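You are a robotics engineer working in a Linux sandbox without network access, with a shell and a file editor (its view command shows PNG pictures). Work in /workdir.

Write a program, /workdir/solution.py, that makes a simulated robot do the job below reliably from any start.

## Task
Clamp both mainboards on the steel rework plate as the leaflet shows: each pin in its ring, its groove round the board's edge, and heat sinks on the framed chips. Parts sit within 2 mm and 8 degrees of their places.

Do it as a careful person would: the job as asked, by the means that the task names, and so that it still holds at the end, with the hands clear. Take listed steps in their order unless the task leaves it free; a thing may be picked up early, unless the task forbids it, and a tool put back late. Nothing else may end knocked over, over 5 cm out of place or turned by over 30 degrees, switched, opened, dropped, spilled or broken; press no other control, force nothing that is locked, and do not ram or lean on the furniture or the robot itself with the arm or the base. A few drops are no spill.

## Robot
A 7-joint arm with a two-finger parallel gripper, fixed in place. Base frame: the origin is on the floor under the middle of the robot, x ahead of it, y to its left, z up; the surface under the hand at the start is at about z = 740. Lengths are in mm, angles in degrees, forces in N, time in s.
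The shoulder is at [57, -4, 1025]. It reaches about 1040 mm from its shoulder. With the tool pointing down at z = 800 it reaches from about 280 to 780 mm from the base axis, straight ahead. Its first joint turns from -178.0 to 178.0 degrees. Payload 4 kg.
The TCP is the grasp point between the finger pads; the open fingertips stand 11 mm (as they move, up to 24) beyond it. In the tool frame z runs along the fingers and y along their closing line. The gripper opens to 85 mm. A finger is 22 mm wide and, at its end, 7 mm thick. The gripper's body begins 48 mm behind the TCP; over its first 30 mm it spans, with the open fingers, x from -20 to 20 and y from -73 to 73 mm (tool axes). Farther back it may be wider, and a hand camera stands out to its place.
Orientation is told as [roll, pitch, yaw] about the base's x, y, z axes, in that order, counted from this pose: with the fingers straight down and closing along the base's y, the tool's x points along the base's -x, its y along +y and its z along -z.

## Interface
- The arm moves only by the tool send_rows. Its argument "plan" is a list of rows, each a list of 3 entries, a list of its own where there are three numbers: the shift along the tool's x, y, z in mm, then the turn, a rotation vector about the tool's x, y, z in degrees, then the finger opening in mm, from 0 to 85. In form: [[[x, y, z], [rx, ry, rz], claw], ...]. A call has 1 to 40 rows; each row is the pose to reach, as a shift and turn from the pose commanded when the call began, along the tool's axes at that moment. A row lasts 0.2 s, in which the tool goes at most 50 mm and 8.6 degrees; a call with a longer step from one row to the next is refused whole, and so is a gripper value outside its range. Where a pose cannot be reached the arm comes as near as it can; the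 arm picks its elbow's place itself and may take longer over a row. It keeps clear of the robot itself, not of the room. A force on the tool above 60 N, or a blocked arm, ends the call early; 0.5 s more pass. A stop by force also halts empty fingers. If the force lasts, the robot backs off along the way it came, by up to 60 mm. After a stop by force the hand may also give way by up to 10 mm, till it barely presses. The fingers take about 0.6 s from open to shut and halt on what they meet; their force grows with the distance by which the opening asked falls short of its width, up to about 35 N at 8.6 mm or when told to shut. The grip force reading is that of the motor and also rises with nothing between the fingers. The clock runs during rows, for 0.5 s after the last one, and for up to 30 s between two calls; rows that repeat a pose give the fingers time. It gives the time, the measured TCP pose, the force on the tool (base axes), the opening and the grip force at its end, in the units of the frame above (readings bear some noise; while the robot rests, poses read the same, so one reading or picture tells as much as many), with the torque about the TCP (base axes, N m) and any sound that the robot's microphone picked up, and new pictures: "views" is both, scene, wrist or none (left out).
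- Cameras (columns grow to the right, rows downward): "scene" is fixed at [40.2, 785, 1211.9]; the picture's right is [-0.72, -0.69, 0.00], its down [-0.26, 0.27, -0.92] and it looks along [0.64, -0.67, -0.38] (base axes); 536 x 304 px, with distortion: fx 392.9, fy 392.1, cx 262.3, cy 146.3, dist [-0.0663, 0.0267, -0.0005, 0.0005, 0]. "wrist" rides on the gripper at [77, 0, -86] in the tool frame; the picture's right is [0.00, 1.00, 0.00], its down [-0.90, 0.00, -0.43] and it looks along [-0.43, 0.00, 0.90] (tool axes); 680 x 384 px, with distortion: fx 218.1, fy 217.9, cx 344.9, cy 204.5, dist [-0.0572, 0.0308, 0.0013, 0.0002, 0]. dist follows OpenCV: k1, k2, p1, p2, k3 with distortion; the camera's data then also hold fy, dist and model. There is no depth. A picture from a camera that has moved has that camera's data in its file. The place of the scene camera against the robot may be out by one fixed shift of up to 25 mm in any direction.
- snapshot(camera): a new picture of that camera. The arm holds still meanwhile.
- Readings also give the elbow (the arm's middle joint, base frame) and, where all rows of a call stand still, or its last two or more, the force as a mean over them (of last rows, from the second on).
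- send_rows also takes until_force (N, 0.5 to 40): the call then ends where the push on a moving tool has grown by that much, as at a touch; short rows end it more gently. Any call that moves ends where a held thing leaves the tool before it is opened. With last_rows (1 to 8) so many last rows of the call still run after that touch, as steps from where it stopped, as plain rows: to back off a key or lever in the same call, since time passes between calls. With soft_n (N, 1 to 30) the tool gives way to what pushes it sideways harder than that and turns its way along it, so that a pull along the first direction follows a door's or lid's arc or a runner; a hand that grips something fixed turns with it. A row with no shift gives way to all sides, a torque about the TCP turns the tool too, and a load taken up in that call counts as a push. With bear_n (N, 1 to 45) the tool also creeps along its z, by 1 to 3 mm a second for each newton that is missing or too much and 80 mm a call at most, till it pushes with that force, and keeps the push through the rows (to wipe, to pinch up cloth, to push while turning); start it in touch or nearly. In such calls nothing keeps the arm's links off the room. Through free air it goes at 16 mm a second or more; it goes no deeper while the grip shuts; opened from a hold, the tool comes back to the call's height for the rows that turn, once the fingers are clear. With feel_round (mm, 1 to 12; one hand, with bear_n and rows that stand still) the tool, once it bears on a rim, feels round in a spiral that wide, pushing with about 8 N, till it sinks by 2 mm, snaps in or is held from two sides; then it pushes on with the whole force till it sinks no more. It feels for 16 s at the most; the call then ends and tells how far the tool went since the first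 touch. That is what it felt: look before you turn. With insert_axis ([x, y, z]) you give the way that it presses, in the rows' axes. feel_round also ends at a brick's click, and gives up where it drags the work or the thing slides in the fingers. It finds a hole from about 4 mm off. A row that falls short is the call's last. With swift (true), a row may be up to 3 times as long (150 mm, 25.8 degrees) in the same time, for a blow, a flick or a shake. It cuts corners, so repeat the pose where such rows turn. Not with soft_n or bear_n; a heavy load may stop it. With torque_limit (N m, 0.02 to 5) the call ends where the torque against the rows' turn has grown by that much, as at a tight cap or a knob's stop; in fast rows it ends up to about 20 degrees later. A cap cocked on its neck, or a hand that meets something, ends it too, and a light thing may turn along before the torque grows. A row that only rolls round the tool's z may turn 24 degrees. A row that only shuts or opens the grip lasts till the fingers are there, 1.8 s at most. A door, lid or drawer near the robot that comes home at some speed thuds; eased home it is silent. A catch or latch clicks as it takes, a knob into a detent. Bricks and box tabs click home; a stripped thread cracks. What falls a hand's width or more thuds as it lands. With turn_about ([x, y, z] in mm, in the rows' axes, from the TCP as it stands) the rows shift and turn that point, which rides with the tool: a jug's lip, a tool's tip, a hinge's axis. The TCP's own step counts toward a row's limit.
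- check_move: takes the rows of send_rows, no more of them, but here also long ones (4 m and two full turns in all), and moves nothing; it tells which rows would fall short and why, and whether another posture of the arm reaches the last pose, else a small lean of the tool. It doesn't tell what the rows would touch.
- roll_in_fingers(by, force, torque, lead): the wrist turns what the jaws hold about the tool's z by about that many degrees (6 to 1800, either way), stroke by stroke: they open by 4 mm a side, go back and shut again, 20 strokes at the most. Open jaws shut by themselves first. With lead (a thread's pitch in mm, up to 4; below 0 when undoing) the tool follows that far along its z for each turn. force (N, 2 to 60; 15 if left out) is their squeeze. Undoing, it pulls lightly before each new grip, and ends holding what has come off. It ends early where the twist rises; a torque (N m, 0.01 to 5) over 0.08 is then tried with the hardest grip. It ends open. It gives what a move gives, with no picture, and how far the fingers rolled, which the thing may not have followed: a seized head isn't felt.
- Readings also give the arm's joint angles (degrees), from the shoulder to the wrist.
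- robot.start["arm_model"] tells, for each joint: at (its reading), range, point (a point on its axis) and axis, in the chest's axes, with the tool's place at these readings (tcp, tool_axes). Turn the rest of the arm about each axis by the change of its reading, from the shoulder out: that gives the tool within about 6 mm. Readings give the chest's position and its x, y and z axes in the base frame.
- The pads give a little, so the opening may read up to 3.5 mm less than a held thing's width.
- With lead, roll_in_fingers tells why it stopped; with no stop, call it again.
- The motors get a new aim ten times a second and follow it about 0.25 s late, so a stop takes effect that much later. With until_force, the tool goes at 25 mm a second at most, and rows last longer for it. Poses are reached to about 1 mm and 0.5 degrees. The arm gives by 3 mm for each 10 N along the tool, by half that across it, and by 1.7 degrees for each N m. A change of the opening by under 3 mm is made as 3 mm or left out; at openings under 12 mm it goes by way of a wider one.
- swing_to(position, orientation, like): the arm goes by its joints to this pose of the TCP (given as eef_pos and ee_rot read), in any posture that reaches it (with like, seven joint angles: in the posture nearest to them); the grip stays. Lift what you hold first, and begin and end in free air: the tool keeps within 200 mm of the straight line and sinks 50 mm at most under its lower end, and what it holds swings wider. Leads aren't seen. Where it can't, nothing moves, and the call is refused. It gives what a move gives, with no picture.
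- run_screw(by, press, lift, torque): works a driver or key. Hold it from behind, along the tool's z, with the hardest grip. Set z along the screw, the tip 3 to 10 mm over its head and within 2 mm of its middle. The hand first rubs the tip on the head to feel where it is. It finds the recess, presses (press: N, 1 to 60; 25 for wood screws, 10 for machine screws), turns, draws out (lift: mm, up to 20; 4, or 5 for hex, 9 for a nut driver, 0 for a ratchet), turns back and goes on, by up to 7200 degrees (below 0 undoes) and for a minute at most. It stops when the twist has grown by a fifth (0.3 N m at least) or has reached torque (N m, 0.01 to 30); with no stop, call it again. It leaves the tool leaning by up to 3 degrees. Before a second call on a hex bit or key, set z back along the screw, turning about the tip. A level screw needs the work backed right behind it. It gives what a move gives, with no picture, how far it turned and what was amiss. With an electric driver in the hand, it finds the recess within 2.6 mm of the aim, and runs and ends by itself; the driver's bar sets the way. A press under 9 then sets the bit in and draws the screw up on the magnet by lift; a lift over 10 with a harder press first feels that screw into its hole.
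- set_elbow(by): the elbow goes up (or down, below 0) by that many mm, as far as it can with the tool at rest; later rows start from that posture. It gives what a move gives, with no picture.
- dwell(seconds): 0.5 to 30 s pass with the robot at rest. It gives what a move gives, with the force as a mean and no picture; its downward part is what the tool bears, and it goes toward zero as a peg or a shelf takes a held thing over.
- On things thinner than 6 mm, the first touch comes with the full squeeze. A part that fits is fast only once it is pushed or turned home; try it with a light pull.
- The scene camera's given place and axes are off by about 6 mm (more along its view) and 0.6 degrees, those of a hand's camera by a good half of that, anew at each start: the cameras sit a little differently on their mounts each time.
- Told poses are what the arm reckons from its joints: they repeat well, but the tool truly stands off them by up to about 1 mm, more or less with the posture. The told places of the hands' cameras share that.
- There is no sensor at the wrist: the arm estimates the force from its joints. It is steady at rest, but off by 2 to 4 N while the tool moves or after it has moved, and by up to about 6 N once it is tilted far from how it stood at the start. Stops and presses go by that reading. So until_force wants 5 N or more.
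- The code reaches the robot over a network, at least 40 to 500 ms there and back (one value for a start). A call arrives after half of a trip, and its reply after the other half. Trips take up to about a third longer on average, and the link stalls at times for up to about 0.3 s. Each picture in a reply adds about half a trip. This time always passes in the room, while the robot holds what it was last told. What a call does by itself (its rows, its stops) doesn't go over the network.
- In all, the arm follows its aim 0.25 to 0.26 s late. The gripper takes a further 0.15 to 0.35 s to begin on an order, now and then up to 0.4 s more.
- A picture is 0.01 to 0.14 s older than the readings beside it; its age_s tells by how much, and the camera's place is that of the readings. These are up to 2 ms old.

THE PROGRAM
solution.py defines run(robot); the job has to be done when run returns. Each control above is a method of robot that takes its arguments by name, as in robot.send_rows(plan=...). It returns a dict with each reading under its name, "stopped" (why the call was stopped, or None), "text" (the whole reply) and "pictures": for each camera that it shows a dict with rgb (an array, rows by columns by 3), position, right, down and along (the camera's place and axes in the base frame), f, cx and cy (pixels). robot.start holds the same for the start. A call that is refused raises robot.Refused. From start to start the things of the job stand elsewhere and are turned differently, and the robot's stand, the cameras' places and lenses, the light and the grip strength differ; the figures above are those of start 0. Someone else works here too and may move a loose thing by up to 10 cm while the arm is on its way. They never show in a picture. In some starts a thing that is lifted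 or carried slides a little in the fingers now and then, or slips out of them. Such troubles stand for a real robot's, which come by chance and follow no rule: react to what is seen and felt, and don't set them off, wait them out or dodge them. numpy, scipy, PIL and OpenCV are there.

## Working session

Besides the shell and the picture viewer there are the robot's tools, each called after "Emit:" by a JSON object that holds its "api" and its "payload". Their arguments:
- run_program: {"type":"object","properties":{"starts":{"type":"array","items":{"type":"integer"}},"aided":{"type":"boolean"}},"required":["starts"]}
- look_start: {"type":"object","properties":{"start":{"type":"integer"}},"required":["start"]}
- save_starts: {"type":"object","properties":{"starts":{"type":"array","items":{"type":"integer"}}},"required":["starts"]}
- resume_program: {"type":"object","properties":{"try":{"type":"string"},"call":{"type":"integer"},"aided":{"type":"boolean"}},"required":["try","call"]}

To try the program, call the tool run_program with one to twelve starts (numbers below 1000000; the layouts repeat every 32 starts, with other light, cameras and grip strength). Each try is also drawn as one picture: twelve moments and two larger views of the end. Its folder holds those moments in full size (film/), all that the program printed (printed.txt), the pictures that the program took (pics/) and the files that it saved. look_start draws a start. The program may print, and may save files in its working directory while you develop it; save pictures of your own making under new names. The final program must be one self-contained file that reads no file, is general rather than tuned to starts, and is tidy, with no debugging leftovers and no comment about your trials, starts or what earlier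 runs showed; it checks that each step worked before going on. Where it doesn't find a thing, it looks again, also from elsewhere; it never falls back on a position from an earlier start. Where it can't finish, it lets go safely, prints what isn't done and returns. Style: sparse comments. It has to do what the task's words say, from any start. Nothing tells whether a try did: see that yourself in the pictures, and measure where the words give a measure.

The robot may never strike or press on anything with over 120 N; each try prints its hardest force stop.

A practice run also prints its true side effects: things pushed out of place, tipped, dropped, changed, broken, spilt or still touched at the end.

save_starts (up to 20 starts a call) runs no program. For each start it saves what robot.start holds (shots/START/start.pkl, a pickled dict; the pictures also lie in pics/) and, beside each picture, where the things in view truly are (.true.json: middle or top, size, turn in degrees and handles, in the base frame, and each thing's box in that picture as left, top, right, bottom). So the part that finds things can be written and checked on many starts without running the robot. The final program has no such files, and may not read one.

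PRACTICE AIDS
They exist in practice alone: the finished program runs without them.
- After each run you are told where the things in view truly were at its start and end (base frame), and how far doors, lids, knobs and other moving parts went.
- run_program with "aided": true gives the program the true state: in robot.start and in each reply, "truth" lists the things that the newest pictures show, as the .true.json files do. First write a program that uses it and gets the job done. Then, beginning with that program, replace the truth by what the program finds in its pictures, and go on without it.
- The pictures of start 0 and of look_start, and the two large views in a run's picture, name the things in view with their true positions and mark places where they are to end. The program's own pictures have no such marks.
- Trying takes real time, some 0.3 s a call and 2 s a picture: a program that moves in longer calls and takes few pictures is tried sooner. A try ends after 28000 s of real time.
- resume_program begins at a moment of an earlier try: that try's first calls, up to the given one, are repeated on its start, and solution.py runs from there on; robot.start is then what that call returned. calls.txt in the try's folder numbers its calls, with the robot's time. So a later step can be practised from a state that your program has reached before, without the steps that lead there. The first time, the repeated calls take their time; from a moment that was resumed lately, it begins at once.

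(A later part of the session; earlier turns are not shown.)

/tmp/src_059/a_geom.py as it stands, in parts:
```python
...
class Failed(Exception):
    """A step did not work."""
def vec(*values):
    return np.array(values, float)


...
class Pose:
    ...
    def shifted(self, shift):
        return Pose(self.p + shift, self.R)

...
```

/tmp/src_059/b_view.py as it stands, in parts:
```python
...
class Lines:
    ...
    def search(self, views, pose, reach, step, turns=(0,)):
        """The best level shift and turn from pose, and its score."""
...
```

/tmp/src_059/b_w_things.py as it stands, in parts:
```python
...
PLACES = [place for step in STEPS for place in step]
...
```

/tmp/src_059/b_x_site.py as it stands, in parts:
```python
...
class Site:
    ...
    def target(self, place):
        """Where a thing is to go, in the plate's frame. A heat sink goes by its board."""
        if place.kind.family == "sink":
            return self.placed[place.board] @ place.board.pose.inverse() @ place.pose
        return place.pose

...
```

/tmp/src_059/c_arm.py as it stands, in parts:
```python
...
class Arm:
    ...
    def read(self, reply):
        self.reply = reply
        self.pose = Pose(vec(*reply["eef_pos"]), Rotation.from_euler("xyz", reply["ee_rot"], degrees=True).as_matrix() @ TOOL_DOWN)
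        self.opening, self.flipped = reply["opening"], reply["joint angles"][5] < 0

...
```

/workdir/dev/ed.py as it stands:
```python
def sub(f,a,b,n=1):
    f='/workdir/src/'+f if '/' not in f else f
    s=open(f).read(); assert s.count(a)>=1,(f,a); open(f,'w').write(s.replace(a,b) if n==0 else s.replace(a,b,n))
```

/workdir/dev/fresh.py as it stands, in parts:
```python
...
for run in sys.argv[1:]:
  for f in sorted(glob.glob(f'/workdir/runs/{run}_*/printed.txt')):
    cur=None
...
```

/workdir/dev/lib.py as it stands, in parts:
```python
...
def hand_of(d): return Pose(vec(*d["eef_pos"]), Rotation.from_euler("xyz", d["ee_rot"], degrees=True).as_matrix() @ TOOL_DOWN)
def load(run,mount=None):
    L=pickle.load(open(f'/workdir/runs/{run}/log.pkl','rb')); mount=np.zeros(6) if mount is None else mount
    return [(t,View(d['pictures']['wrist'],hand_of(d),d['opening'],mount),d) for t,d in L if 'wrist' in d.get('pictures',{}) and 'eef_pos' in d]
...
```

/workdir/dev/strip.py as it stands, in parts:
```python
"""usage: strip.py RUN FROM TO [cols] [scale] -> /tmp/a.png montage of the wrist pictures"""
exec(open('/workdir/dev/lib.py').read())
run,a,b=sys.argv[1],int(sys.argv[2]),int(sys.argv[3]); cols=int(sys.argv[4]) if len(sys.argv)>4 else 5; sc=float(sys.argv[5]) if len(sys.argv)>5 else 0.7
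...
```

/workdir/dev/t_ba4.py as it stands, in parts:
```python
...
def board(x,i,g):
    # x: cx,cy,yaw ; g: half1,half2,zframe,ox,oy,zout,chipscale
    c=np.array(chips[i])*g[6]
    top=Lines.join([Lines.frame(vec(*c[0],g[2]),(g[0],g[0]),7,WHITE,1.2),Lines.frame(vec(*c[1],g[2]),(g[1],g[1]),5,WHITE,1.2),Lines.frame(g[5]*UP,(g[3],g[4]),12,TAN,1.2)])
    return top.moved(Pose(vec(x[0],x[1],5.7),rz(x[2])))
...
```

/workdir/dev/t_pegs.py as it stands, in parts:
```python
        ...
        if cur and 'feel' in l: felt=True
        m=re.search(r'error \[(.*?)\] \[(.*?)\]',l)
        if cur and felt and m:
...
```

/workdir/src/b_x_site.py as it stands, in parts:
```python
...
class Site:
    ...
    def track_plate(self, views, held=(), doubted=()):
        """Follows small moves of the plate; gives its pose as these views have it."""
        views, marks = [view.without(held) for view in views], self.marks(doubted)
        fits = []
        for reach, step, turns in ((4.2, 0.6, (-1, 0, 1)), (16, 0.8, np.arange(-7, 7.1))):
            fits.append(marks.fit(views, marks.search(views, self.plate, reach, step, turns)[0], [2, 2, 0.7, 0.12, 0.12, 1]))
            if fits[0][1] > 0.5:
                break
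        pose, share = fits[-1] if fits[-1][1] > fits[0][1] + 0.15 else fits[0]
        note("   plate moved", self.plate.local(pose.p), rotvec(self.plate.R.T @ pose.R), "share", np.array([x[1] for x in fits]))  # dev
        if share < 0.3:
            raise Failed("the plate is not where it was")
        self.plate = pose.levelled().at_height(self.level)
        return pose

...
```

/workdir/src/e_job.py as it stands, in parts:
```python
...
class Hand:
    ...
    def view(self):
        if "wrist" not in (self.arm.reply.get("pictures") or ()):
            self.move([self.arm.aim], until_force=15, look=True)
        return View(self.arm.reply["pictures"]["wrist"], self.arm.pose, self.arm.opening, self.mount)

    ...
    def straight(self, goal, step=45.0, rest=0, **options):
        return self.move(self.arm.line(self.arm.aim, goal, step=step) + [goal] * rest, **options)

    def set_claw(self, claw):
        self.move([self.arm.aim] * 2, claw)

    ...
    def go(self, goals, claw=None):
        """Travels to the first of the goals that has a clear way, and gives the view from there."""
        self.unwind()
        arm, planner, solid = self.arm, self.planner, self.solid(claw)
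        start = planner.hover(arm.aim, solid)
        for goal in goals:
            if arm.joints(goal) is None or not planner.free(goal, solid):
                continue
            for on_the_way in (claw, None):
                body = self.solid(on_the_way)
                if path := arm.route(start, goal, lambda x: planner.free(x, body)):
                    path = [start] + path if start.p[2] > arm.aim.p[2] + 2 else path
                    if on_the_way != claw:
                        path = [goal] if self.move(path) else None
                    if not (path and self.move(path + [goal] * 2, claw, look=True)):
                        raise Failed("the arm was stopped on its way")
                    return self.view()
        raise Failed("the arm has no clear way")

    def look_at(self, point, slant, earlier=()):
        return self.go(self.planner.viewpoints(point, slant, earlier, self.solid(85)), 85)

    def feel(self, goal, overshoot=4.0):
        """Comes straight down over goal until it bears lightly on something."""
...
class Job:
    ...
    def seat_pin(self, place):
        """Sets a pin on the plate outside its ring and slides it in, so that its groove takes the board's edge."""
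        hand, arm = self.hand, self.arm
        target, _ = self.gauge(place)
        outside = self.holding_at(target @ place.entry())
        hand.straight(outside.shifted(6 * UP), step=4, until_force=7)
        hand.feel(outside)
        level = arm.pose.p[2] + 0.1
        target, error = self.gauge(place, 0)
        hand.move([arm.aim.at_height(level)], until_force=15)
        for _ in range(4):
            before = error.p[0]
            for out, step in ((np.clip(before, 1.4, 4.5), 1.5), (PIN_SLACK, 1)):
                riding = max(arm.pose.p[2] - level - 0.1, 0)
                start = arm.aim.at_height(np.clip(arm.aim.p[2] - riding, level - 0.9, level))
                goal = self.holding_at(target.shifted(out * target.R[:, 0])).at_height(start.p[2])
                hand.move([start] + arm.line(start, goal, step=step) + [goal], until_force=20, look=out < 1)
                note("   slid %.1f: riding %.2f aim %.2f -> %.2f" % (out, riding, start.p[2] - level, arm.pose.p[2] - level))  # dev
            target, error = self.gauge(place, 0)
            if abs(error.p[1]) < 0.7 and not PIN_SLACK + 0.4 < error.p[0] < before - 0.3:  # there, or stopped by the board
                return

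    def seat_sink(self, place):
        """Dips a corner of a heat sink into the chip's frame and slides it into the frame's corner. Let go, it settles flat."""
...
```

```bash
cd /workdir; python3 - <<'E'
exec(open('dev/ed.py').read())
sub('e_job.py','''                    return self.view()
        raise Failed("the arm has no clear way")
''','''                    return self.view()
        if claw is None or claw >= arm.claw:
            raise Failed("the arm has no clear way")
        self.straight(start)
        self.set_claw(claw)  # narrower fingers may find a way
        return self.go(goals)
''')
E
for x in "187 93 107" "189 106 120" "197 110 124" "197 175 189" "174 171 185" "191 69 83"; do set -- $x; echo "#### $1"; dev/span.sh 064_start$1 $2 $3 | grep "gauge\|feel\|AMISS\|audit.*pin.*\[ *-\?[1-9]\|riding 0.[3-9]" | cut -c1-105 | tail -9; done
```

```text
#### 187
[94 227] feel 0.28 0.28 [-2.3, -1.5, 4.7]
[94 227] gauge in hand [ 0.43 -0.5 0.52] error [8.3 0.83 0. ] [ 0.2 -0.2 0.15]
[97 232] gauge in hand [-0.04 0.08 0.03] error [ 1.52 0.05 -0. ] [ 0.2 -0.2 0.1]
[99 235] gauge in hand [ 0.03 0.09 -0.03] error [ 1.55 0.08 -0. ] [ 0.2 -0.2 0.1]
[103 244] audit blue pin C [ 1.63 -0.01 0.09] [ 0. 0. -0.] share 1.00
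[105 247] audit blue pin C [1.6 0.02 0.11] [ 0. 0. -0.] share 1.00
[105 247] AMISS blue pin C
#### 189
[106 241] feel 0.01 -0.09 [-0.6, 0.1, 5.0]
[106 241] gauge in hand [ 0.68 -0.16 -0.54] error [ 7.95 -1.21 0. ] [-0.3 0.2 -0.15]
[109 245] gauge in hand [-0.16 0.21 0.72] error [ 1.14 -0.58 -0. ] [-0.3 0.2 -0.15]
[111 248] gauge in hand [-0.02 0.02 0.03] error [ 1.27 -0.59 -0. ] [-0.3 0.2 -0.14]
[116 256] audit blue pin C [ 1.99 -1.52 0.12] [0. 0. 0.] share 1.00
[118 260] audit blue pin C [ 2.01 -1.51 0.1 ] [-0. 0. 0.] share 1.00
[118 260] AMISS blue pin C
#### 197
[110 248] feel 1.51 0.31 [0.5, -1.8, 2.7]
[112 250] feel 0.31 0.31 [1.5, 0.0, 2.4]
[112 250] gauge in hand [0.04 0.1 0.27] error [ 7.9 0.02 -0. ] [-0.1 0.1 0.25]
[114 253] slid 4.5: riding 0.30 aim -0.30 -> 1.20
[115 255] gauge in hand [-0.56 -0.15 -0.2 ] error [ 0.42 0.03 -0. ] [-0.1 0.1 0.21]
[120 265] audit blue pin C [ 4.36 -1.54 0.13] [-0. -0. 0.] share 1.00
[122 268] audit blue pin C [ 4.36 -1.53 0.11] [-0. -0. -0.] share 1.00
[122 268] AMISS blue pin C
#### 197
[176 361] feel 0.06 -0.04 [1.1, -0.4, 3.4]
[176 361] gauge in hand [-0.2 -0.34 0.12] error [ 8.44 0.08 -0. ] [ 0. 0.1 -0.05]
[179 365] gauge in hand [0.28 0.49 0.1 ] error [ 1.1 0.73 -0. ] [-0. 0. -0.01]
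[181 368] gauge in hand [-0.02 -0.07 -0.21] error [ 2.07 -0.11 -0. ] [-0. 0. 0.02]
[185 374] audit red pin C [1.45 0.94 0.18] [0. 0. 0.] share 1.00
[187 378] audit red pin C [1.44 0.97 0.09] [ 0. 0. -0.] share 0.99
[187 378] AMISS red pin C
#### 174
[172 424] feel 0.66 0.56 [-0.6, -0.5, 3.0]
[172 424] gauge in hand [ 0.22 -0.19 0.19] error [ 7.98 -0.32 -0. ] [ 0.2 -0. -0.01]
[175 429] gauge in hand [-0.27 0.16 0.08] error [ 0.99 0.37 -0. ] [0.2 0. 0.01]
[177 433] gauge in hand [-0.2 0.16 0.1 ] error [ 1.03 0.36 -0. ] [0.2 0. 0.02]
[181 442] audit blue pin D [ 1.46 0.16 -0.07] [ 0. 0. -0.] share 1.00
[183 446] audit blue pin D [ 1.42 0.13 -0.05] [ 0. 0. -0.] share 1.00
[183 446] AMISS blue pin D
#### 191
[69 184] gauge in hand [-0.25 0.02 0.05] error [ 0.45 -1.05 -0. ] [-0.2 0.1 0.24]
[71 187] gauge in hand [ 0.11 0.08 -0.14] error [ 1.13 -0.76 0. ] [-0.2 0.1 0.16]
[73 190] gauge in hand [ 0.19 -0.08 -0.07] error [ 1.16 -0.81 -0. ] [-0.2 0.1 0.16]
[75 192] gauge in hand [ 0.05 -0. -0.06] error [ 1.32 -0.77 -0. ] [-0.2 0.1 0.16]
[79 201] audit yellow pin C [ 1.26 -0.81 0.19] [0. 0. 0.] share 0.62
[81 205] audit yellow pin C [ 1.33 -0.86 0.05] [0. 0. 0.] share 0.80
[81 205] AMISS yellow pin C
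```

```bash
cd /workdir; cat > dev/stall.py <<'E'
"""for each pin slide gauge: error, and the tool's lag and force along the pin's x/y; plate shift"""
exec(open('/workdir/dev/lib.py').read())
import re
rows=[]
for run in sys.argv[1:]:
  for d in sorted(glob.glob(f'/workdir/runs/{run}_*')):
    L={e['call']:e for e in pickle.load(open(d+'/log.pkl','rb'))}
    txt=open(d+'/printed.txt').read().splitlines(); it=0; slid=False
    for l in txt:
        if '== ' in l: it=0
        if 'slid 0.5' in l: slid=True; continue
        if 'plate moved' in l: pm=np.array(re.search(r'moved \[(.*?)\]',l).group(1).split(),float)
        if slid and 'gauge' in l:
            slid=False; c=int(l[1:].split()[0]); e=L[c]
            err=np.array(re.search(r'error \[(.*?)\]',l).group(1).split(),float)
            h=hand_of(e); pl=Pose(*e['plate']); pin=h(e['held'][2])
            place=min((p for p in PLACES if p.kind.round),key=lambda p:np.linalg.norm(pl(p.pose.p)-pin))
            R=pl.R@place.pose.R; b=e['placed'][PLACES.index(place.board)][0]-place.board.pose.p
            rows.append((d[-3:],c,it,*err[:2],*((h.p-e['aim'][0])@R)[:2],*(vec(*e['force'])@R),*(pm@place.pose.R)[:2],(b@place.pose.R)[0])); it+=1
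A=np.array([r[2:] for r in rows],float)
print('it errx erry lagx lagy Fx Fy Fz platex platey board')
for it in range(4):
    a=A[A[:,0]==it]; print(it,len(a),a.mean(0)[1:],a.std(0)[1:])
print(np.corrcoef(A[A[:,0]==0][:,1:].T)[:2])
for r in rows:
    if r[2]>0 and r[3]>1.05: print(r[:3],np.array(r[3:]))
E
python3 dev/stall.py 064 058 | head -44
```

```text
it errx erry lagx lagy Fx Fy Fz platex platey board
0 233 [ 0.6  -0.02  0.13 -0.02  0.45 -0.06 -0.03 -0.01  0.    0.03] [0.42 0.42 0.39 0.37 0.93 0.88 1.08 0.29 0.23 0.25]
1 78 [ 0.76 -0.1   0.28 -0.09  0.42 -0.18 -0.15  0.01  0.02 -0.02] [0.43 0.43 0.4  0.4  0.97 0.98 1.25 0.14 0.11 0.27]
2 12 [ 0.58 -0.02  0.01 -0.01  0.46 -0.48 -0.17 -0.04 -0.    0.01] [0.57 0.61 0.53 0.65 0.9  0.69 0.51 0.16 0.15 0.27]
3 5 [ 0.72 -0.14  0.29 -0.1   0.8  -0.23  0.02 -0.02  0.02  0.13] [0.38 0.85 0.36 0.79 0.56 0.84 0.65 0.04 0.05 0.26]
[[ 1.   -0.11  0.79 -0.08 -0.09 -0.1   0.05 -0.24  0.14 -0.08]
 [-0.11  1.   -0.06  0.82  0.04 -0.05  0.01  0.15 -0.33 -0.15]]
('173', 247, 1) [ 1.38 -0.15  0.49 -0.18  1.   -0.6  -0.3   0.03 -0.02  0.23]
('174', 200, 1) [ 1.15 -0.01  0.69 -0.13 -0.73 -0.46 -4.    0.03 -0.07 -0.18]
('186', 151, 1) [ 1.16 -0.32  0.66 -0.28 -0.02 -0.9   1.3   0.02 -0.01 -0.08]
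('187', 99, 1) [ 1.55  0.08  0.98  0.06  1.   -1.4  -0.1  -0.01 -0.02 -0.01]
('187', 122, 1) [ 1.06 -0.02  0.63 -0.02  0.   -0.9  -1.2   0.04  0.02 -0.01]
('187', 167, 1) [ 1.2   0.    0.83 -0.07 -0.3   0.1  -0.7  -0.02 -0.01 -0.06]
('188', 91, 1) [ 1.11 -0.28  0.74 -0.35  0.2  -0.4   0.2   0.   -0.04 -0.14]
('189', 111, 1) [ 1.27 -0.59  0.77 -0.45  0.8  -0.7   0.8  -0.11  0.05  0.28]
('191', 71, 1) [ 1.13 -0.76  0.54 -0.76  1.2  -1.3   0.1  -0.09 -0.18  0.13]
('191', 73, 2) [ 1.16 -0.81  0.53 -0.78  0.5  -1.    0.7  -0.04  0.03  0.13]
('191', 75, 3) [ 1.32 -0.77  0.86 -0.73  0.4  -1.    0.8  -0.01 -0.04  0.13]
('191', 237, 1) [ 1.11  0.63  0.66  0.59 -0.5  -0.4   0.4  -0.01  0.01 -0.5 ]
('192', 217, 1) [ 1.07  0.02  0.7  -0.05  0.06 -1.4  -2.5   0.06 -0.01 -0.26]
('197', 181, 1) [ 2.07 -0.11  1.34 -0.08 -1.98  1.13 -0.7  -0.21 -0.03  0.38]
('142', 172, 1) [ 1.08 -0.29  0.7  -0.25 -0.57  0.53 -0.5   0.06 -0.03  0.18]
('144', 62, 1) [ 1.06  0.69  0.44  0.68  1.3  -0.8   0.6  -0.04 -0.1  -0.4 ]
('145', 158, 1) [ 1.1  -0.2   0.78 -0.19  0.6   1.4  -1.2  -0.03 -0.01 -0.43]
('147', 64, 1) [ 1.1   0.63  0.45  0.65  0.15 -1.13  1.3  -0.09 -0.03 -0.21]
('148', 64, 1) [ 1.11 -0.18  0.61 -0.26  0.4  -0.    0.    0.09  0.    0.14]
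('148', 153, 1) [ 1.14 -0.22  0.64 -0.18  0.41  2.4  -0.4  -0.31  0.15  0.24]
('150', 100, 2) [ 1.33 -0.14  0.4  -0.09 -0.4  -1.3  -0.3   0.2   0.05 -0.29]
('151', 134, 2) [ 1.29 -0.1   0.72 -0.07 -0.43  0.47 -0.4  -0.12  0.01  0.28]
('160', 159, 2) [ 1.06 -0.53  0.46 -0.76  1.75 -1.13 -0.3  -0.2   0.02  0.1 ]
```

```bash
cd /workdir; python3 - <<'E'
exec(open('dev/ed.py').read())
sub('e_job.py','''        level = arm.pose.p[2] + 0.1
''','''        level, allowance = arm.pose.p[2] + 0.1, np.zeros(3)
''')
sub('e_job.py','''target.shifted(out * target.R[:, 0])).at_height''','''target.shifted(out * target.R[:, 0] + allowance)).at_height''')
sub('e_job.py','''# there, or stopped by the board
                return
''','''# there, or stopped by the board
                return
            allowance = 0.7 * np.clip(arm.aim.p - arm.pose.p, -0.8, 0.8) * [1, 1, 0]
''')
E
grep -n "def seat_pin" -A26 src/e_job.py; python3 dev/build.py
```

```text
317:    def seat_pin(self, place):
318-        """Sets a pin on the plate outside its ring and slides it in, so that its groove takes the board's edge."""
319-        hand, arm = self.hand, self.arm
320-        target, _ = self.gauge(place)
321-        outside = self.holding_at(target @ place.entry())
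322-        hand.straight(outside.shifted(6 * UP), step=4, until_force=7)
323-        hand.feel(outside)
324-        level, allowance = arm.pose.p[2] + 0.1, np.zeros(3)
325-        target, error = self.gauge(place, 0)
326-        hand.move([arm.aim.at_height(level)], until_force=15)
327-        for _ in range(4):
328-            before = error.p[0]
329-            for out, step in ((np.clip(before, 1.4, 4.5), 1.5), (PIN_SLACK, 1)):
330-                riding = max(arm.pose.p[2] - level - 0.1, 0)
331-                start = arm.aim.at_height(np.clip(arm.aim.p[2] - riding, level - 0.9, level))
332-                goal = self.holding_at(target.shifted(out * target.R[:, 0] + allowance)).at_height(start.p[2])
333-                hand.move([start] + arm.line(start, goal, step=step) + [goal], until_force=20, look=out < 1)
334-                note("   slid %.1f: riding %.2f aim %.2f -> %.2f" % (out, riding, start.p[2] - level, arm.pose.p[2] - level))  # dev
335-            target, error = self.gauge(place, 0)
336-            if abs(error.p[1]) < 0.7 and not PIN_SLACK + 0.4 < error.p[0] < before - 0.3:  # there, or stopped by the board
337-                return
338-            allowance = 0.7 * np.clip(arm.aim.p - arm.pose.p, -0.8, 0.8) * [1, 1, 0]
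339-
340-    def seat_sink(self, place):
341-        """Dips a corner of a heat sink into the chip's frame and slides it into the frame's corner. Let go, it settles flat."""
342-        hand, arm, entry = self.hand, self.arm, place.entry()
343-        target, _ = self.gauge(place)
1824 lines
```

Emit:
{"api": "run_program", "payload": {"starts": [221,175,176,177,178,179,180,181,182,183,193,194]}}

```text
start 221: the program ran to its end; ended at 918 s after 404 calls; force stops 0; side effects: none; picture: runs/065_start221/film.png
truly, at the start (base frame, mm): customer mainboard middle [665.0, 335.0, 756.0], turned -90.0 degrees; donor mainboard middle [665.0, 430.0, 756.0], turned -90.0 degrees; steel rework plate middle [575.0, 165.0, 753.0], turned -90.0 degrees; red clamp pin middle [572.0, 30.0, 754.0], turned 98.0 degrees; red clamp pin middle [736.0, 156.0, 754.0], turned -55.0 degrees; blue clamp pin middle [459.0, 12.0, 754.0], turned -23.0 degrees; blue clamp pin middle [640.0, -121.0, 754.0], turned -52.0 degrees; yellow clamp pin middle [604.0, -185.0, 748.0], turned -4.0 degrees; red clamp pin middle [496.0, 22.0, 754.0], turned -141.0 degrees; red clamp pin middle [698.0, 151.0, 754.0], turned 14.0 degrees; blue clamp pin middle [733.0, 35.0, 754.0], turned 121.0 degrees; blue clamp pin middle [426.0, -107.0, 747.0], turned 90.0 degrees; large heat sink middle [699.0, 109.0, 751.0], turned 24.0 degrees; small heat sink middle [428.0, 464.0, 745.0], turned -35.0 degrees; large heat sink middle [749.0, 415.0, 749.0], turned -136.0 degrees; small heat sink middle [461.0, 86.0, 751.0], turned -2.0 degrees
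truly, at the end (base frame, mm): customer mainboard middle [572.0, 217.0, 758.0], turned -94.0 degrees; donor mainboard middle [564.0, 105.0, 758.0], turned -94.0 degrees; steel rework plate middle [568.0, 161.0, 753.0], turned -94.0 degrees; red clamp pin middle [532.0, 215.0, 760.0], turned 125.0 degrees; red clamp pin middle [603.0, 96.0, 760.0], turned -120.0 degrees; blue clamp pin middle [554.0, 190.0, 760.0], turned -11.0 degrees; blue clamp pin middle [568.0, 76.0, 760.0], turned 80.0 degrees; yellow clamp pin middle [586.0, 187.0, 760.0], turned 22.0 degrees; red clamp pin middle [525.0, 112.0, 760.0], turned -115.0 degrees; red clamp pin middle [612.0, 220.0, 760.0], turned 41.0 degrees; blue clamp pin middle [575.0, 244.0, 760.0], turned 132.0 degrees; blue clamp pin middle [566.0, 132.0, 760.0], turned 114.0 degrees; large heat sink middle [587.0, 222.0, 763.0], turned -94.0 degrees; small heat sink middle [585.0, 95.0, 763.0], turned -93.0 degrees; large heat sink middle [548.0, 102.0, 763.0], turned -94.0 degrees; small heat sink middle [552.0, 210.0, 763.0], turned -94.0 degrees

start 175: the program ran to its end; ended at 755 s after 369 calls; force stops 0; side effects: none; picture: runs/065_start175/film.png
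truly, at the start (base frame, mm): customer mainboard middle [715.0, 235.0, 756.0], turned -90.0 degrees; donor mainboard middle [715.0, 330.0, 756.0], turned -90.0 degrees; steel rework plate middle [656.0, 48.0, 753.0], turned 134.0 degrees; red clamp pin middle [738.0, -135.0, 754.0], turned -129.0 degrees; red clamp pin middle [804.0, -159.0, 747.0], turned 88.0 degrees; blue clamp pin middle [539.0, -241.0, 754.0], turned 126.0 degrees; blue clamp pin middle [714.0, -248.0, 754.0], turned 13.0 degrees; yellow clamp pin middle [728.0, -205.0, 754.0], turned -62.0 degrees; red clamp pin middle [387.0, 40.0, 748.0], turned -40.0 degrees; red clamp pin middle [644.0, -137.0, 754.0], turned -27.0 degrees; blue clamp pin middle [700.0, -116.0, 754.0], turned -113.0 degrees; blue clamp pin middle [571.0, -142.0, 754.0], turned -50.0 degrees; large heat sink middle [637.0, 212.0, 751.0], turned 2.0 degrees; small heat sink middle [520.0, 283.0, 751.0], turned -59.0 degrees; large heat sink middle [602.0, 387.0, 751.0], turned 10.0 degrees; small heat sink middle [558.0, 214.0, 751.0], turned 66.0 degrees
truly, at the end (base frame, mm): customer mainboard middle [695.0, 7.0, 758.0], turned 134.0 degrees; donor mainboard middle [618.0, 88.0, 758.0], turned 134.0 degrees; steel rework plate middle [656.0, 48.0, 753.0], turned 134.0 degrees; red clamp pin middle [721.0, 38.0, 760.0], turned -100.0 degrees; red clamp pin middle [649.0, 112.0, 760.0], turned 138.0 degrees; blue clamp pin middle [594.0, 104.0, 760.0], turned 155.0 degrees; blue clamp pin middle [637.0, 68.0, 760.0], turned -33.0 degrees; yellow clamp pin middle [665.0, 16.0, 760.0], turned 27.0 degrees; red clamp pin middle [584.0, 65.0, 760.0], turned -11.0 degrees; red clamp pin middle [671.0, -24.0, 760.0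], turned 2.0 degrees; blue clamp pin middle [688.0, 38.0, 760.0], turned 6.0 degrees; blue clamp pin middle [713.0, -14.0, 760.0], turned 69.0 degrees; large heat sink middle [689.0, -8.0, 763.0], turned 134.0 degrees; small heat sink middle [597.0, 79.0, 763.0], turned -45.0 degrees; large heat sink middle [626.0, 101.0, 763.0], turned -47.0 degrees; teal work board middle [640.0, 65.0, 747.0], turned -90.0 degrees

start 176: the program ran to its end; ended at 636 s after 326 calls; force stops 0; side effects: none; picture: runs/065_start176/film.png
truly, at the start (base frame, mm): customer mainboard middle [665.0, 235.0, 756.0], turned -90.0 degrees; donor mainboard middle [665.0, 330.0, 756.0], turned -90.0 degrees; steel rework plate middle [575.0, 65.0, 753.0], turned -90.0 degrees; red clamp pin middle [675.0, -37.0, 754.0], turned -17.0 degrees; red clamp pin middle [673.0, -82.0, 754.0], turned 108.0 degrees; blue clamp pin middle [471.0, 168.0, 754.0], turned -102.0 degrees; blue clamp pin middle [673.0, -259.0, 754.0], turned 50.0 degrees; yellow clamp pin middle [638.0, -164.0, 754.0], turned 29.0 degrees; red clamp pin middle [516.0, -252.0, 754.0], turned 113.0 degrees; red clamp pin middle [709.0, -14.0, 754.0], turned 14.0 degrees; blue clamp pin middle [739.0, 35.0, 754.0], turned 60.0 degrees; blue clamp pin middle [429.0, -195.0, 748.0], turned 171.0 degrees; large heat sink middle [560.0, 267.0, 751.0], turned 68.0 degrees; small heat sink middle [457.0, 372.0, 751.0], turned -42.0 degrees; large heat sink middle [545.0, 324.0, 751.0], turned 4.0 degrees; small heat sink middle [350.0, 131.0, 745.0], turned -168.0 degrees
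truly, at the end (base frame, mm): customer mainboard middle [575.0, 122.0, 758.0], turned -90.0 degrees; donor mainboard middle [575.0, 9.0, 758.0], turned -90.0 degrees; steel rework plate middle [575.0, 65.0, 753.0], turned -90.0 degrees; red clamp pin middle [536.0, 117.0, 760.0], turned 27.0 degrees; red clamp pin middle [615.0, 3.0, 760.0], turned 122.0 degrees; blue clamp pin middle [559.0, 94.0, 760.0], turned -114.0 degrees; blue clamp pin middle [576.0, 36.0, 760.0], turned 138.0 degrees; yellow clamp pin middle [590.0, 93.0, 760.0], turned 44.0 degrees; red clamp pin middle [536.0, 13.0, 760.0], turned 178.0 degrees; red clamp pin middle [615.0, 128.0, 760.0], turned 60.0 degrees; blue clamp pin middle [577.0, 149.0, 760.0], turned 61.0 degrees; blue clamp pin middle [582.0, -19.0, 760.0], turned -42.0 degrees; large heat sink middle [590.0, 128.0, 763.0], turned -90.0 degrees; small heat sink middle [596.0, 1.0, 763.0], turned -88.0 degrees; large heat sink middle [560.0, 5.0, 763.0], turned 90.0 degrees; small heat sink middle [555.0, 114.0, 763.0], turned 90.0 degrees

start 177: the program ran to its end; ended at 772 s after 344 calls; force stops 0; side effects: none; picture: runs/065_start177/film.png
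truly, at the start (base frame, mm): customer mainboard middle [715.0, 235.0, 756.0], turned -90.0 degrees; donor mainboard middle [715.0, 330.0, 756.0], turned -90.0 degrees; steel rework plate middle [625.0, 65.0, 753.0], turned -90.0 degrees; red clamp pin middle [731.0, 146.0, 754.0], turned 98.0 degrees; red clamp pin middle [770.0, -13.0, 754.0], turned 53.0 degrees; blue clamp pin middle [428.0, 40.0, 748.0], turned -26.0 degrees; blue clamp pin middle [725.0, -233.0, 754.0], turned 170.0 degrees; yellow clamp pin middle [756.0, -257.0, 754.0], turned -137.0 degrees; red clamp pin middle [517.0, -291.0, 747.0], turned 178.0 degrees; red clamp pin middle [651.0, -114.0, 754.0], turned 100.0 degrees; blue clamp pin middle [787.0, -119.0, 754.0], turned -125.0 degrees; blue clamp pin middle [533.0, -73.0, 754.0], turned 144.0 degrees; large heat sink middle [719.0, 3.0, 751.0], turned 76.0 degrees; small heat sink middle [520.0, -6.0, 751.0], turned -147.0 degrees; large heat sink middle [597.0, 396.0, 751.0], turned 89.0 degrees; small heat sink middle [494.0, 245.0, 751.0], turned 141.0 degrees
truly, at the end (base frame, mm): customer mainboard middle [625.0, 121.0, 758.0], turned -91.0 degrees; donor mainboard middle [625.0, 10.0, 758.0], turned -90.0 degrees; steel rework plate middle [625.0, 65.0, 753.0], turned -90.0 degrees; red clamp pin middle [664.0, 128.0, 760.0], turned 94.0 degrees; red clamp pin middle [585.0, 117.0, 760.0], turned 98.0 degrees; blue clamp pin middle [627.0, 148.0, 760.0], turned -26.0 degrees; blue clamp pin middle [625.0, 37.0, 760.0], turned -46.0 degrees; yellow clamp pin middle [641.0, 94.0, 760.0], turned 179.0 degrees; red clamp pin middle [585.0, 15.0, 760.0], turned -86.0 degrees; red clamp pin middle [665.0, 3.0, 760.0],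 turned 145.0 degrees; blue clamp pin middle [631.0, -18.0, 760.0], turned 5.0 degrees; blue clamp pin middle [608.0, 93.0, 760.0], turned 154.0 degrees; large heat sink middle [640.0, 127.0, 763.0], turned 89.0 degrees; small heat sink middle [605.0, 113.0, 763.0], turned 89.0 degrees; large heat sink middle [610.0, 6.0, 763.0], turned 90.0 degrees; small heat sink middle [646.0, 2.0, 763.0], turned 91.0 degrees

start 178: the program ran to its end; ended at 789 s after 353 calls; force stops 0; side effects: none; picture: runs/065_start178/film.png
truly, at the start (base frame, mm): customer mainboard middle [665.0, 185.0, 756.0], turned -90.0 degrees; donor mainboard middle [665.0, 280.0, 756.0], turned -90.0 degrees; steel rework plate middle [575.0, 15.0, 753.0], turned -90.0 degrees; red clamp pin middle [709.0, -27.0, 754.0], turned -41.0 degrees; red clamp pin middle [694.0, 45.0, 754.0], turned 49.0 degrees; blue clamp pin middle [323.0, -100.0, 748.0], turned -150.0 degrees; blue clamp pin middle [693.0, -295.0, 754.0], turned 120.0 degrees; yellow clamp pin middle [585.0, -263.0, 754.0], turned 47.0 degrees; red clamp pin middle [450.0, -281.0, 754.0], turned 109.0 degrees; red clamp pin middle [739.0, -160.0, 754.0], turned 80.0 degrees; blue clamp pin middle [701.0, -182.0, 754.0], turned 46.0 degrees; blue clamp pin middle [502.0, -192.0, 754.0], turned -4.0 degrees; large heat sink middle [666.0, 86.0, 751.0], turned -7.0 degrees; small heat sink middle [529.0, -119.0, 751.0], turned 58.0 degrees; large heat sink middle [579.0, 277.0, 751.0], turned -17.0 degrees; small heat sink middle [447.0, 327.0, 751.0], turned 167.0 degrees
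truly, at the end (base frame, mm): customer mainboard middle [575.0, 71.0, 758.0], turned -90.0 degrees; donor mainboard middle [575.0, -41.0, 758.0], turned -90.0 degrees; steel rework plate middle [575.0, 15.0, 753.0], turned -90.0 degrees; red clamp pin middle [535.0, 68.0, 760.0], turned -26.0 degrees; red clamp pin middle [616.0, 78.0, 760.0], turned 62.0 degrees; blue clamp pin middle [576.0, -13.0, 760.0], turned -120.0 degrees; blue clamp pin middle [581.0, -69.0, 760.0], turned -90.0 degrees; yellow clamp pin middle [591.0, 43.0, 760.0], turned 76.0 degrees; red clamp pin middle [535.0, -36.0, 760.0], turned 139.0 degrees; red clamp pin middle [614.0, -47.0, 760.0], turned 126.0 degrees; blue clamp pin middle [578.0, 99.0, 760.0], turned 61.0 degrees; blue clamp pin middle [559.0, 44.0, 760.0], turned 11.0 degrees; large heat sink middle [590.0, 77.0, 763.0], turned -91.0 degrees; small heat sink middle [555.0, 63.0, 763.0], turned 90.0 degrees; large heat sink middle [559.0, -45.0, 763.0], turned 88.0 degrees; small heat sink middle [596.0, -48.0, 763.0], turned 90.0 degrees

start 179: the program ran to its end; ended at 787 s after 374 calls; force stops 0; side effects: none; picture: runs/065_start179/film.png
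truly, at the start (base frame, mm): customer mainboard middle [665.0, -15.0, 756.0], turned -90.0 degrees; donor mainboard middle [665.0, 80.0, 756.0], turned -90.0 degrees; steel rework plate middle [593.0, -169.0, 753.0], turned 8.0 degrees; red clamp pin middle [679.0, -343.0, 754.0], turned 161.0 degrees; red clamp pin middle [625.0, -284.0, 754.0], turned -175.0 degrees; blue clamp pin middle [405.0, -223.0, 748.0], turned 63.0 degrees; blue clamp pin middle [558.0, -539.0, 748.0], turned -119.0 degrees; yellow clamp pin middle [650.0, -521.0, 754.0], turned 19.0 degrees; red clamp pin middle [462.0, -411.0, 754.0], turned -67.0 degrees; red clamp pin middle [677.0, -287.0, 754.0], turned 180.0 degrees; blue clamp pin middle [754.0, -409.0, 747.0], turned -90.0 degrees; blue clamp pin middle [380.0, -306.0, 748.0], turned 143.0 degrees; large heat sink middle [733.0, 24.0, 751.0], turned 133.0 degrees; small heat sink middle [540.0, 130.0, 751.0], turned -103.0 degrees; large heat sink middle [588.0, 151.0, 751.0], turned -145.0 degrees; small heat sink middle [509.0, 118.0, 751.0], turned 124.0 degrees
truly, at the end (base frame, mm): customer mainboard middle [540.0, -176.0, 758.0], turned 8.0 degrees; donor mainboard middle [651.0, -160.0, 758.0], turned 8.0 degrees; steel rework plate middle [596.0, -169.0, 753.0], turned 8.0 degrees; red clamp pin middle [652.0, -120.0, 760.0], turned 168.0 degrees; red clamp pin middle [529.0, -138.0, 760.0], turned -169.0 degrees; blue clamp pin middle [570.0, -188.0, 760.0], turned 176.0 degrees; blue clamp pin middle [623.0, -165.0, 760.0], turned -49.0 degrees; yellow clamp pin middle [566.0, -157.0, 760.0], turned 88.0 degrees; red clamp pin middle [652.0, -201.0, 760.0], turned 98.0 degrees; red clamp pin middle [550.0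, -216.0, 760.0], turned 172.0 degrees; blue clamp pin middle [678.0, -152.0, 760.0], turned -27.0 degrees; blue clamp pin middle [512.0, -178.0, 760.0], turned -88.0 degrees; large heat sink middle [532.0, -162.0, 763.0], turned -173.0 degrees; small heat sink middle [656.0, -139.0, 763.0], turned -172.0 degrees; large heat sink middle [657.0, -176.0, 763.0], turned -172.0 degrees; small heat sink middle [551.0, -195.0, 763.0], turned 7.0 degrees

start 180: the program ran to its end; ended at 809 s after 420 calls; force stops 0; side effects: none; picture: runs/065_start180/film.png
truly, at the start (base frame, mm): customer mainboard middle [665.0, 235.0, 756.0], turned -90.0 degrees; donor mainboard middle [665.0, 330.0, 756.0], turned -90.0 degrees; steel rework plate middle [575.0, 65.0, 753.0], turned -90.0 degrees; red clamp pin middle [670.0, -9.0, 754.0], turned 179.0 degrees; red clamp pin middle [732.0, 39.0, 754.0], turned -57.0 degrees; blue clamp pin middle [463.0, 105.0, 754.0], turned -82.0 degrees; blue clamp pin middle [578.0, -287.0, 748.0], turned -163.0 degrees; yellow clamp pin middle [620.0, -179.0, 754.0], turned -156.0 degrees; red clamp pin middle [388.0, 92.0, 748.0], turned -164.0 degrees; red clamp pin middle [726.0, -74.0, 754.0], turned 143.0 degrees; blue clamp pin middle [754.0, -16.0, 747.0], turned -10.0 degrees; blue clamp pin middle [461.0, -212.0, 754.0], turned -107.0 degrees; large heat sink middle [726.0, 263.0, 751.0], turned -107.0 degrees; small heat sink middle [534.0, 417.0, 745.0], turned 122.0 degrees; large heat sink middle [730.0, 303.0, 751.0], turned -129.0 degrees; small heat sink middle [484.0, -5.0, 751.0], turned 56.0 degrees
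truly, at the end (base frame, mm): customer mainboard middle [576.0, 122.0, 758.0], turned -90.0 degrees; donor mainboard middle [576.0, 10.0, 758.0], turned -90.0 degrees; steel rework plate middle [576.0, 66.0, 753.0], turned -90.0 degrees; red clamp pin middle [616.0, 5.0, 760.0], turned 179.0 degrees; red clamp pin middle [616.0, 128.0, 760.0], turned 2.0 degrees; blue clamp pin middle [560.0, 95.0, 760.0], turned -96.0 degrees; blue clamp pin middle [576.0, 38.0, 760.0], turned -73.0 degrees; yellow clamp pin middle [592.0, 94.0, 760.0], turned -140.0 degrees; red clamp pin middle [536.0, 118.0, 760.0], turned -179.0 degrees; red clamp pin middle [537.0, 15.0, 760.0], turned -172.0 degrees; blue clamp pin middle [578.0, 151.0, 760.0], turned -76.0 degrees; blue clamp pin middle [582.0, -17.0, 760.0], turned 44.0 degrees; large heat sink middle [591.0, 128.0, 763.0], turned -90.0 degrees; small heat sink middle [597.0, 2.0, 763.0], turned -90.0 degrees; large heat sink middle [560.0, 6.0, 763.0], turned -90.0 degrees; small heat sink middle [556.0, 114.0, 763.0], turned 90.0 degrees

start 181: the program ran to its end; ended at 692 s after 349 calls; force stops 0; side effects: none; picture: runs/065_start181/film.png
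truly, at the start (base frame, mm): customer mainboard middle [665.0, 185.0, 756.0], turned -90.0 degrees; donor mainboard middle [665.0, 280.0, 756.0], turned -90.0 degrees; steel rework plate middle [575.0, 15.0, 753.0], turned -90.0 degrees; red clamp pin middle [666.0, -198.0, 754.0], turned 139.0 degrees; red clamp pin middle [596.0, -194.0, 754.0], turned 24.0 degrees; blue clamp pin middle [475.0, -227.0, 754.0], turned 72.0 degrees; blue clamp pin middle [570.0, -298.0, 754.0], turned -94.0 degrees; yellow clamp pin middle [696.0, -252.0, 754.0], turned 135.0 degrees; red clamp pin middle [362.0, 6.0, 748.0], turned -40.0 degrees; red clamp pin middle [716.0, -66.0, 754.0], turned 100.0 degrees; blue clamp pin middle [669.0, -33.0, 754.0], turned 60.0 degrees; blue clamp pin middle [466.0, -315.0, 754.0], turned -145.0 degrees; large heat sink middle [724.0, 32.0, 751.0], turned -5.0 degrees; small heat sink middle [463.0, -50.0, 751.0], turned -144.0 degrees; large heat sink middle [736.0, 281.0, 751.0], turned -74.0 degrees; small heat sink middle [524.0, 160.0, 751.0], turned -64.0 degrees
truly, at the end (base frame, mm): customer mainboard middle [575.0, 72.0, 758.0], turned -90.0 degrees; donor mainboard middle [575.0, -40.0, 758.0], turned -89.0 degrees; steel rework plate middle [575.0, 15.0, 753.0], turned -90.0 degrees; red clamp pin middle [535.0, -36.0, 760.0], turned 155.0 degrees; red clamp pin middle [615.0, -47.0, 760.0], turned 40.0 degrees; blue clamp pin middle [559.0, 43.0, 760.0], turned 102.0 degrees; blue clamp pin middle [577.0, 99.0, 760.0], turned -65.0 degrees; yellow clamp pin middle [591.0, 43.0, 760.0], turned 151.0 degrees; red clamp pin middle [535.0, 67.0, 760.0], turned -41.0 degrees; red clamp pin middle [615.0, 77.0, 760.0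], turned 145.0 degrees; blue clamp pin middle [575.0, -13.0, 760.0], turned 106.0 degrees; blue clamp pin middle [581.0, -68.0, 760.0], turned 21.0 degrees; large heat sink middle [590.0, 78.0, 763.0], turned 91.0 degrees; small heat sink middle [596.0, -48.0, 763.0], turned -89.0 degrees; large heat sink middle [559.0, -45.0, 763.0], turned -89.0 degrees; small heat sink middle [555.0, 64.0, 763.0], turned -91.0 degrees

start 182: the program ran to its end; ended at 708 s after 351 calls; force stops 0; side effects: none; picture: runs/065_start182/film.png
truly, at the start (base frame, mm): customer mainboard middle [665.0, 285.0, 756.0], turned -90.0 degrees; donor mainboard middle [665.0, 380.0, 756.0], turned -90.0 degrees; steel rework plate middle [575.0, 115.0, 753.0], turned -90.0 degrees; red clamp pin middle [559.0, -92.0, 754.0], turned -160.0 degrees; red clamp pin middle [666.0, 97.0, 754.0], turned -37.0 degrees; blue clamp pin middle [393.0, 5.0, 748.0], turned 163.0 degrees; blue clamp pin middle [585.0, -201.0, 754.0], turned 12.0 degrees; yellow clamp pin middle [650.0, -127.0, 754.0], turned 46.0 degrees; red clamp pin middle [441.0, -106.0, 754.0], turned 57.0 degrees; red clamp pin middle [735.0, 98.0, 754.0], turned 134.0 degrees; blue clamp pin middle [738.0, -36.0, 754.0], turned -166.0 degrees; blue clamp pin middle [458.0, -203.0, 754.0], turned -93.0 degrees; large heat sink middle [719.0, 154.0, 751.0], turned 116.0 degrees; small heat sink middle [427.0, 353.0, 745.0], turned -38.0 degrees; large heat sink middle [662.0, 447.0, 751.0], turned -13.0 degrees; small heat sink middle [453.0, 206.0, 751.0], turned 64.0 degrees
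truly, at the end (base frame, mm): customer mainboard middle [575.0, 172.0, 758.0], turned -90.0 degrees; donor mainboard middle [574.0, 60.0, 758.0], turned -90.0 degrees; steel rework plate middle [575.0, 115.0, 753.0], turned -90.0 degrees; red clamp pin middle [615.0, 54.0, 760.0], turned -115.0 degrees; red clamp pin middle [615.0, 178.0, 760.0], turned -7.0 degrees; blue clamp pin middle [559.0, 144.0, 760.0], turned 178.0 degrees; blue clamp pin middle [580.0, 31.0, 760.0], turned 162.0 degrees; yellow clamp pin middle [591.0, 144.0, 760.0], turned 62.0 degrees; red clamp pin middle [535.0, 64.0, 760.0], turned 102.0 degrees; red clamp pin middle [535.0, 168.0, 760.0], turned 179.0 degrees; blue clamp pin middle [577.0, 200.0, 760.0], turned -152.0 degrees; blue clamp pin middle [575.0, 87.0, 760.0], turned -3.0 degrees; large heat sink middle [590.0, 178.0, 763.0], turned 90.0 degrees; small heat sink middle [595.0, 52.0, 763.0], turned -89.0 degrees; large heat sink middle [559.0, 56.0, 763.0], turned 90.0 degrees; small heat sink middle [555.0, 164.0, 763.0], turned -91.0 degrees

start 183: the program ran to its end; ended at 893 s after 365 calls; force stops 0; side effects: none; picture: runs/065_start183/film.png
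truly, at the start (base frame, mm): customer mainboard middle [665.0, 235.0, 756.0], turned -90.0 degrees; donor mainboard middle [665.0, 330.0, 756.0], turned -90.0 degrees; steel rework plate middle [570.0, 81.0, 753.0], turned -171.0 degrees; red clamp pin middle [685.0, -133.0, 754.0], turned -88.0 degrees; red clamp pin middle [613.0, -45.0, 754.0], turned 73.0 degrees; blue clamp pin middle [381.0, -55.0, 748.0], turned -113.0 degrees; blue clamp pin middle [558.0, -289.0, 748.0], turned 160.0 degrees; yellow clamp pin middle [725.0, -251.0, 754.0], turned -83.0 degrees; red clamp pin middle [459.0, -179.0, 754.0], turned -13.0 degrees; red clamp pin middle [548.0, -105.0, 754.0], turned -1.0 degrees; blue clamp pin middle [731.0, -15.0, 754.0], turned 0.0 degrees; blue clamp pin middle [406.0, -226.0, 748.0], turned 152.0 degrees; large heat sink middle [605.0, 194.0, 751.0], turned 154.0 degrees; small heat sink middle [483.0, 295.0, 751.0], turned -35.0 degrees; large heat sink middle [609.0, 404.0, 751.0], turned -21.0 degrees; small heat sink middle [429.0, 285.0, 745.0], turned 109.0 degrees
truly, at the end (base frame, mm): customer mainboard middle [628.0, 90.0, 758.0], turned -171.0 degrees; donor mainboard middle [517.0, 72.0, 758.0], turned -171.0 degrees; steel rework plate middle [572.0, 82.0, 753.0], turned -171.0 degrees; red clamp pin middle [515.0, 113.0, 760.0], turned -62.0 degrees; red clamp pin middle [640.0, 52.0, 760.0], turned 82.0 degrees; blue clamp pin middle [655.0, 93.0, 760.0], turned -97.0 degrees; blue clamp pin middle [544.0, 78.0, 760.0], turned -86.0 degrees; yellow clamp pin middle [602.0, 71.0, 760.0], turned -43.0 degrees; red clamp pin middle [517.0, 33.0, 760.0], turned 11.0 degrees; red clamp pin middle [617.0, 129.0, 760.0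], turned 23.0 degrees; blue clamp pin middle [598.0, 102.0, 760.0], turned 69.0 degrees; blue clamp pin middle [490.0, 62.0, 760.0], turned -94.0 degrees; large heat sink middle [636.0, 76.0, 763.0], turned -171.0 degrees; small heat sink middle [616.0, 108.0, 763.0], turned 9.0 degrees; large heat sink middle [511.0, 87.0, 763.0], turned 9.0 degrees; small heat sink middle [512.0, 50.0, 763.0], turned 9.0 degrees

start 193: the program ran to its end; ended at 811 s after 408 calls; force stops 0; side effects: none; picture: runs/065_start193/film.png
truly, at the start (base frame, mm): customer mainboard middle [712.0, 209.0, 756.0], turned -91.0 degrees; donor mainboard middle [713.0, 304.0, 756.0], turned -91.0 degrees; steel rework plate middle [631.0, 72.0, 753.0], turned -15.0 degrees; red clamp pin middle [798.0, 157.0, 747.0], turned -91.0 degrees; red clamp pin middle [689.0, -85.0, 754.0], turned 23.0 degrees; blue clamp pin middle [520.0, -269.0, 754.0], turned 45.0 degrees; blue clamp pin middle [647.0, -265.0, 754.0], turned -95.0 degrees; yellow clamp pin middle [760.0, -251.0, 754.0], turned 40.0 degrees; red clamp pin middle [466.0, -198.0, 747.0], turned 87.0 degrees; red clamp pin middle [711.0, -155.0, 754.0], turned -118.0 degrees; blue clamp pin middle [611.0, -115.0, 754.0], turned 69.0 degrees; blue clamp pin middle [572.0, -119.0, 754.0], turned 73.0 degrees; large heat sink middle [599.0, -72.0, 751.0], turned -45.0 degrees; small heat sink middle [561.0, 236.0, 751.0], turned -85.0 degrees; large heat sink middle [719.0, 368.0, 751.0], turned 150.0 degrees; small heat sink middle [496.0, 235.0, 751.0], turned 143.0 degrees
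truly, at the end (base frame, mm): customer mainboard middle [578.0, 86.0, 758.0], turned -15.0 degrees; donor mainboard middle [687.0, 57.0, 758.0], turned -15.0 degrees; steel rework plate middle [633.0, 71.0, 753.0], turned -15.0 degrees; red clamp pin middle [583.0, 126.0, 760.0], turned 157.0 degrees; red clamp pin middle [572.0, 46.0, 760.0], turned 23.0 degrees; blue clamp pin middle [660.0, 64.0, 760.0], turned 76.0 degrees; blue clamp pin middle [715.0, 56.0, 760.0], turned -110.0 degrees; yellow clamp pin middle [610.0, 94.0, 760.0], turned 66.0 degrees; red clamp pin middle [672.0, 19.0, 760.0], turned 115.0 degrees; red clamp pin middle [703.0, 94.0, 760.0], turned -87.0 degrees; blue clamp pin middle [601.0, 63.0, 760.0], turned 53.0 degrees; blue clamp pin middle [552.0, 94.0, 760.0], turned 88.0 degrees; large heat sink middle [577.0, 102.0, 763.0], turned -15.0 degrees; small heat sink middle [581.0, 64.0, 763.0], turned 163.0 degrees; large heat sink middle [686.0, 40.0, 763.0], turned 165.0 degrees; small heat sink middle [700.0, 75.0, 763.0], turned 165.0 degrees

start 194: the program ran to its end; ended at 915 s after 383 calls; force stops 0; side effects: none; picture: runs/065_start194/film.png
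truly, at the start (base frame, mm): customer mainboard middle [715.0, 285.0, 756.0], turned -90.0 degrees; donor mainboard middle [715.0, 380.0, 756.0], turned -90.0 degrees; steel rework plate middle [625.0, 115.0, 753.0], turned -90.0 degrees; red clamp pin middle [672.0, -96.0, 754.0], turned 38.0 degrees; red clamp pin middle [746.0, -46.0, 754.0], turned 97.0 degrees; blue clamp pin middle [396.0, -84.0, 748.0], turned 11.0 degrees; blue clamp pin middle [643.0, -141.0, 754.0], turned 77.0 degrees; yellow clamp pin middle [758.0, -202.0, 754.0], turned -62.0 degrees; red clamp pin middle [511.0, -162.0, 754.0], turned 160.0 degrees; red clamp pin middle [721.0, -8.0, 754.0], turned -80.0 degrees; blue clamp pin middle [763.0, 104.0, 754.0], turned 83.0 degrees; blue clamp pin middle [576.0, -128.0, 754.0], turned 39.0 degrees; large heat sink middle [606.0, -21.0, 751.0], turned 154.0 degrees; small heat sink middle [370.0, 365.0, 745.0], turned -156.0 degrees; large heat sink middle [647.0, 411.0, 751.0], turned -47.0 degrees; small heat sink middle [521.0, 245.0, 751.0], turned 1.0 degrees
truly, at the end (base frame, mm): customer mainboard middle [625.0, 172.0, 758.0], turned -90.0 degrees; donor mainboard middle [625.0, 60.0, 758.0], turned -90.0 degrees; steel rework plate middle [625.0, 116.0, 753.0], turned -90.0 degrees; red clamp pin middle [666.0, 53.0, 760.0], turned 83.0 degrees; red clamp pin middle [586.0, 168.0, 760.0], turned 141.0 degrees; blue clamp pin middle [625.0, 88.0, 760.0], turned 101.0 degrees; blue clamp pin middle [632.0, 32.0, 760.0], turned -148.0 degrees; yellow clamp pin middle [641.0, 144.0, 760.0], turned -17.0 degrees; red clamp pin middle [586.0, 64.0, 760.0], turned -140.0 degrees; red clamp pin middle [665.0, 178.0, 760.0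], turned -36.0 degrees; blue clamp pin middle [608.0, 145.0, 760.0], turned 83.0 degrees; blue clamp pin middle [627.0, 199.0, 760.0], turned 69.0 degrees; large heat sink middle [640.0, 178.0, 763.0], turned 90.0 degrees; small heat sink middle [646.0, 52.0, 763.0], turned -89.0 degrees; large heat sink middle [610.0, 56.0, 763.0], turned 90.0 degrees; small heat sink middle [605.0, 164.0, 763.0], turned -90.0 degrees
```

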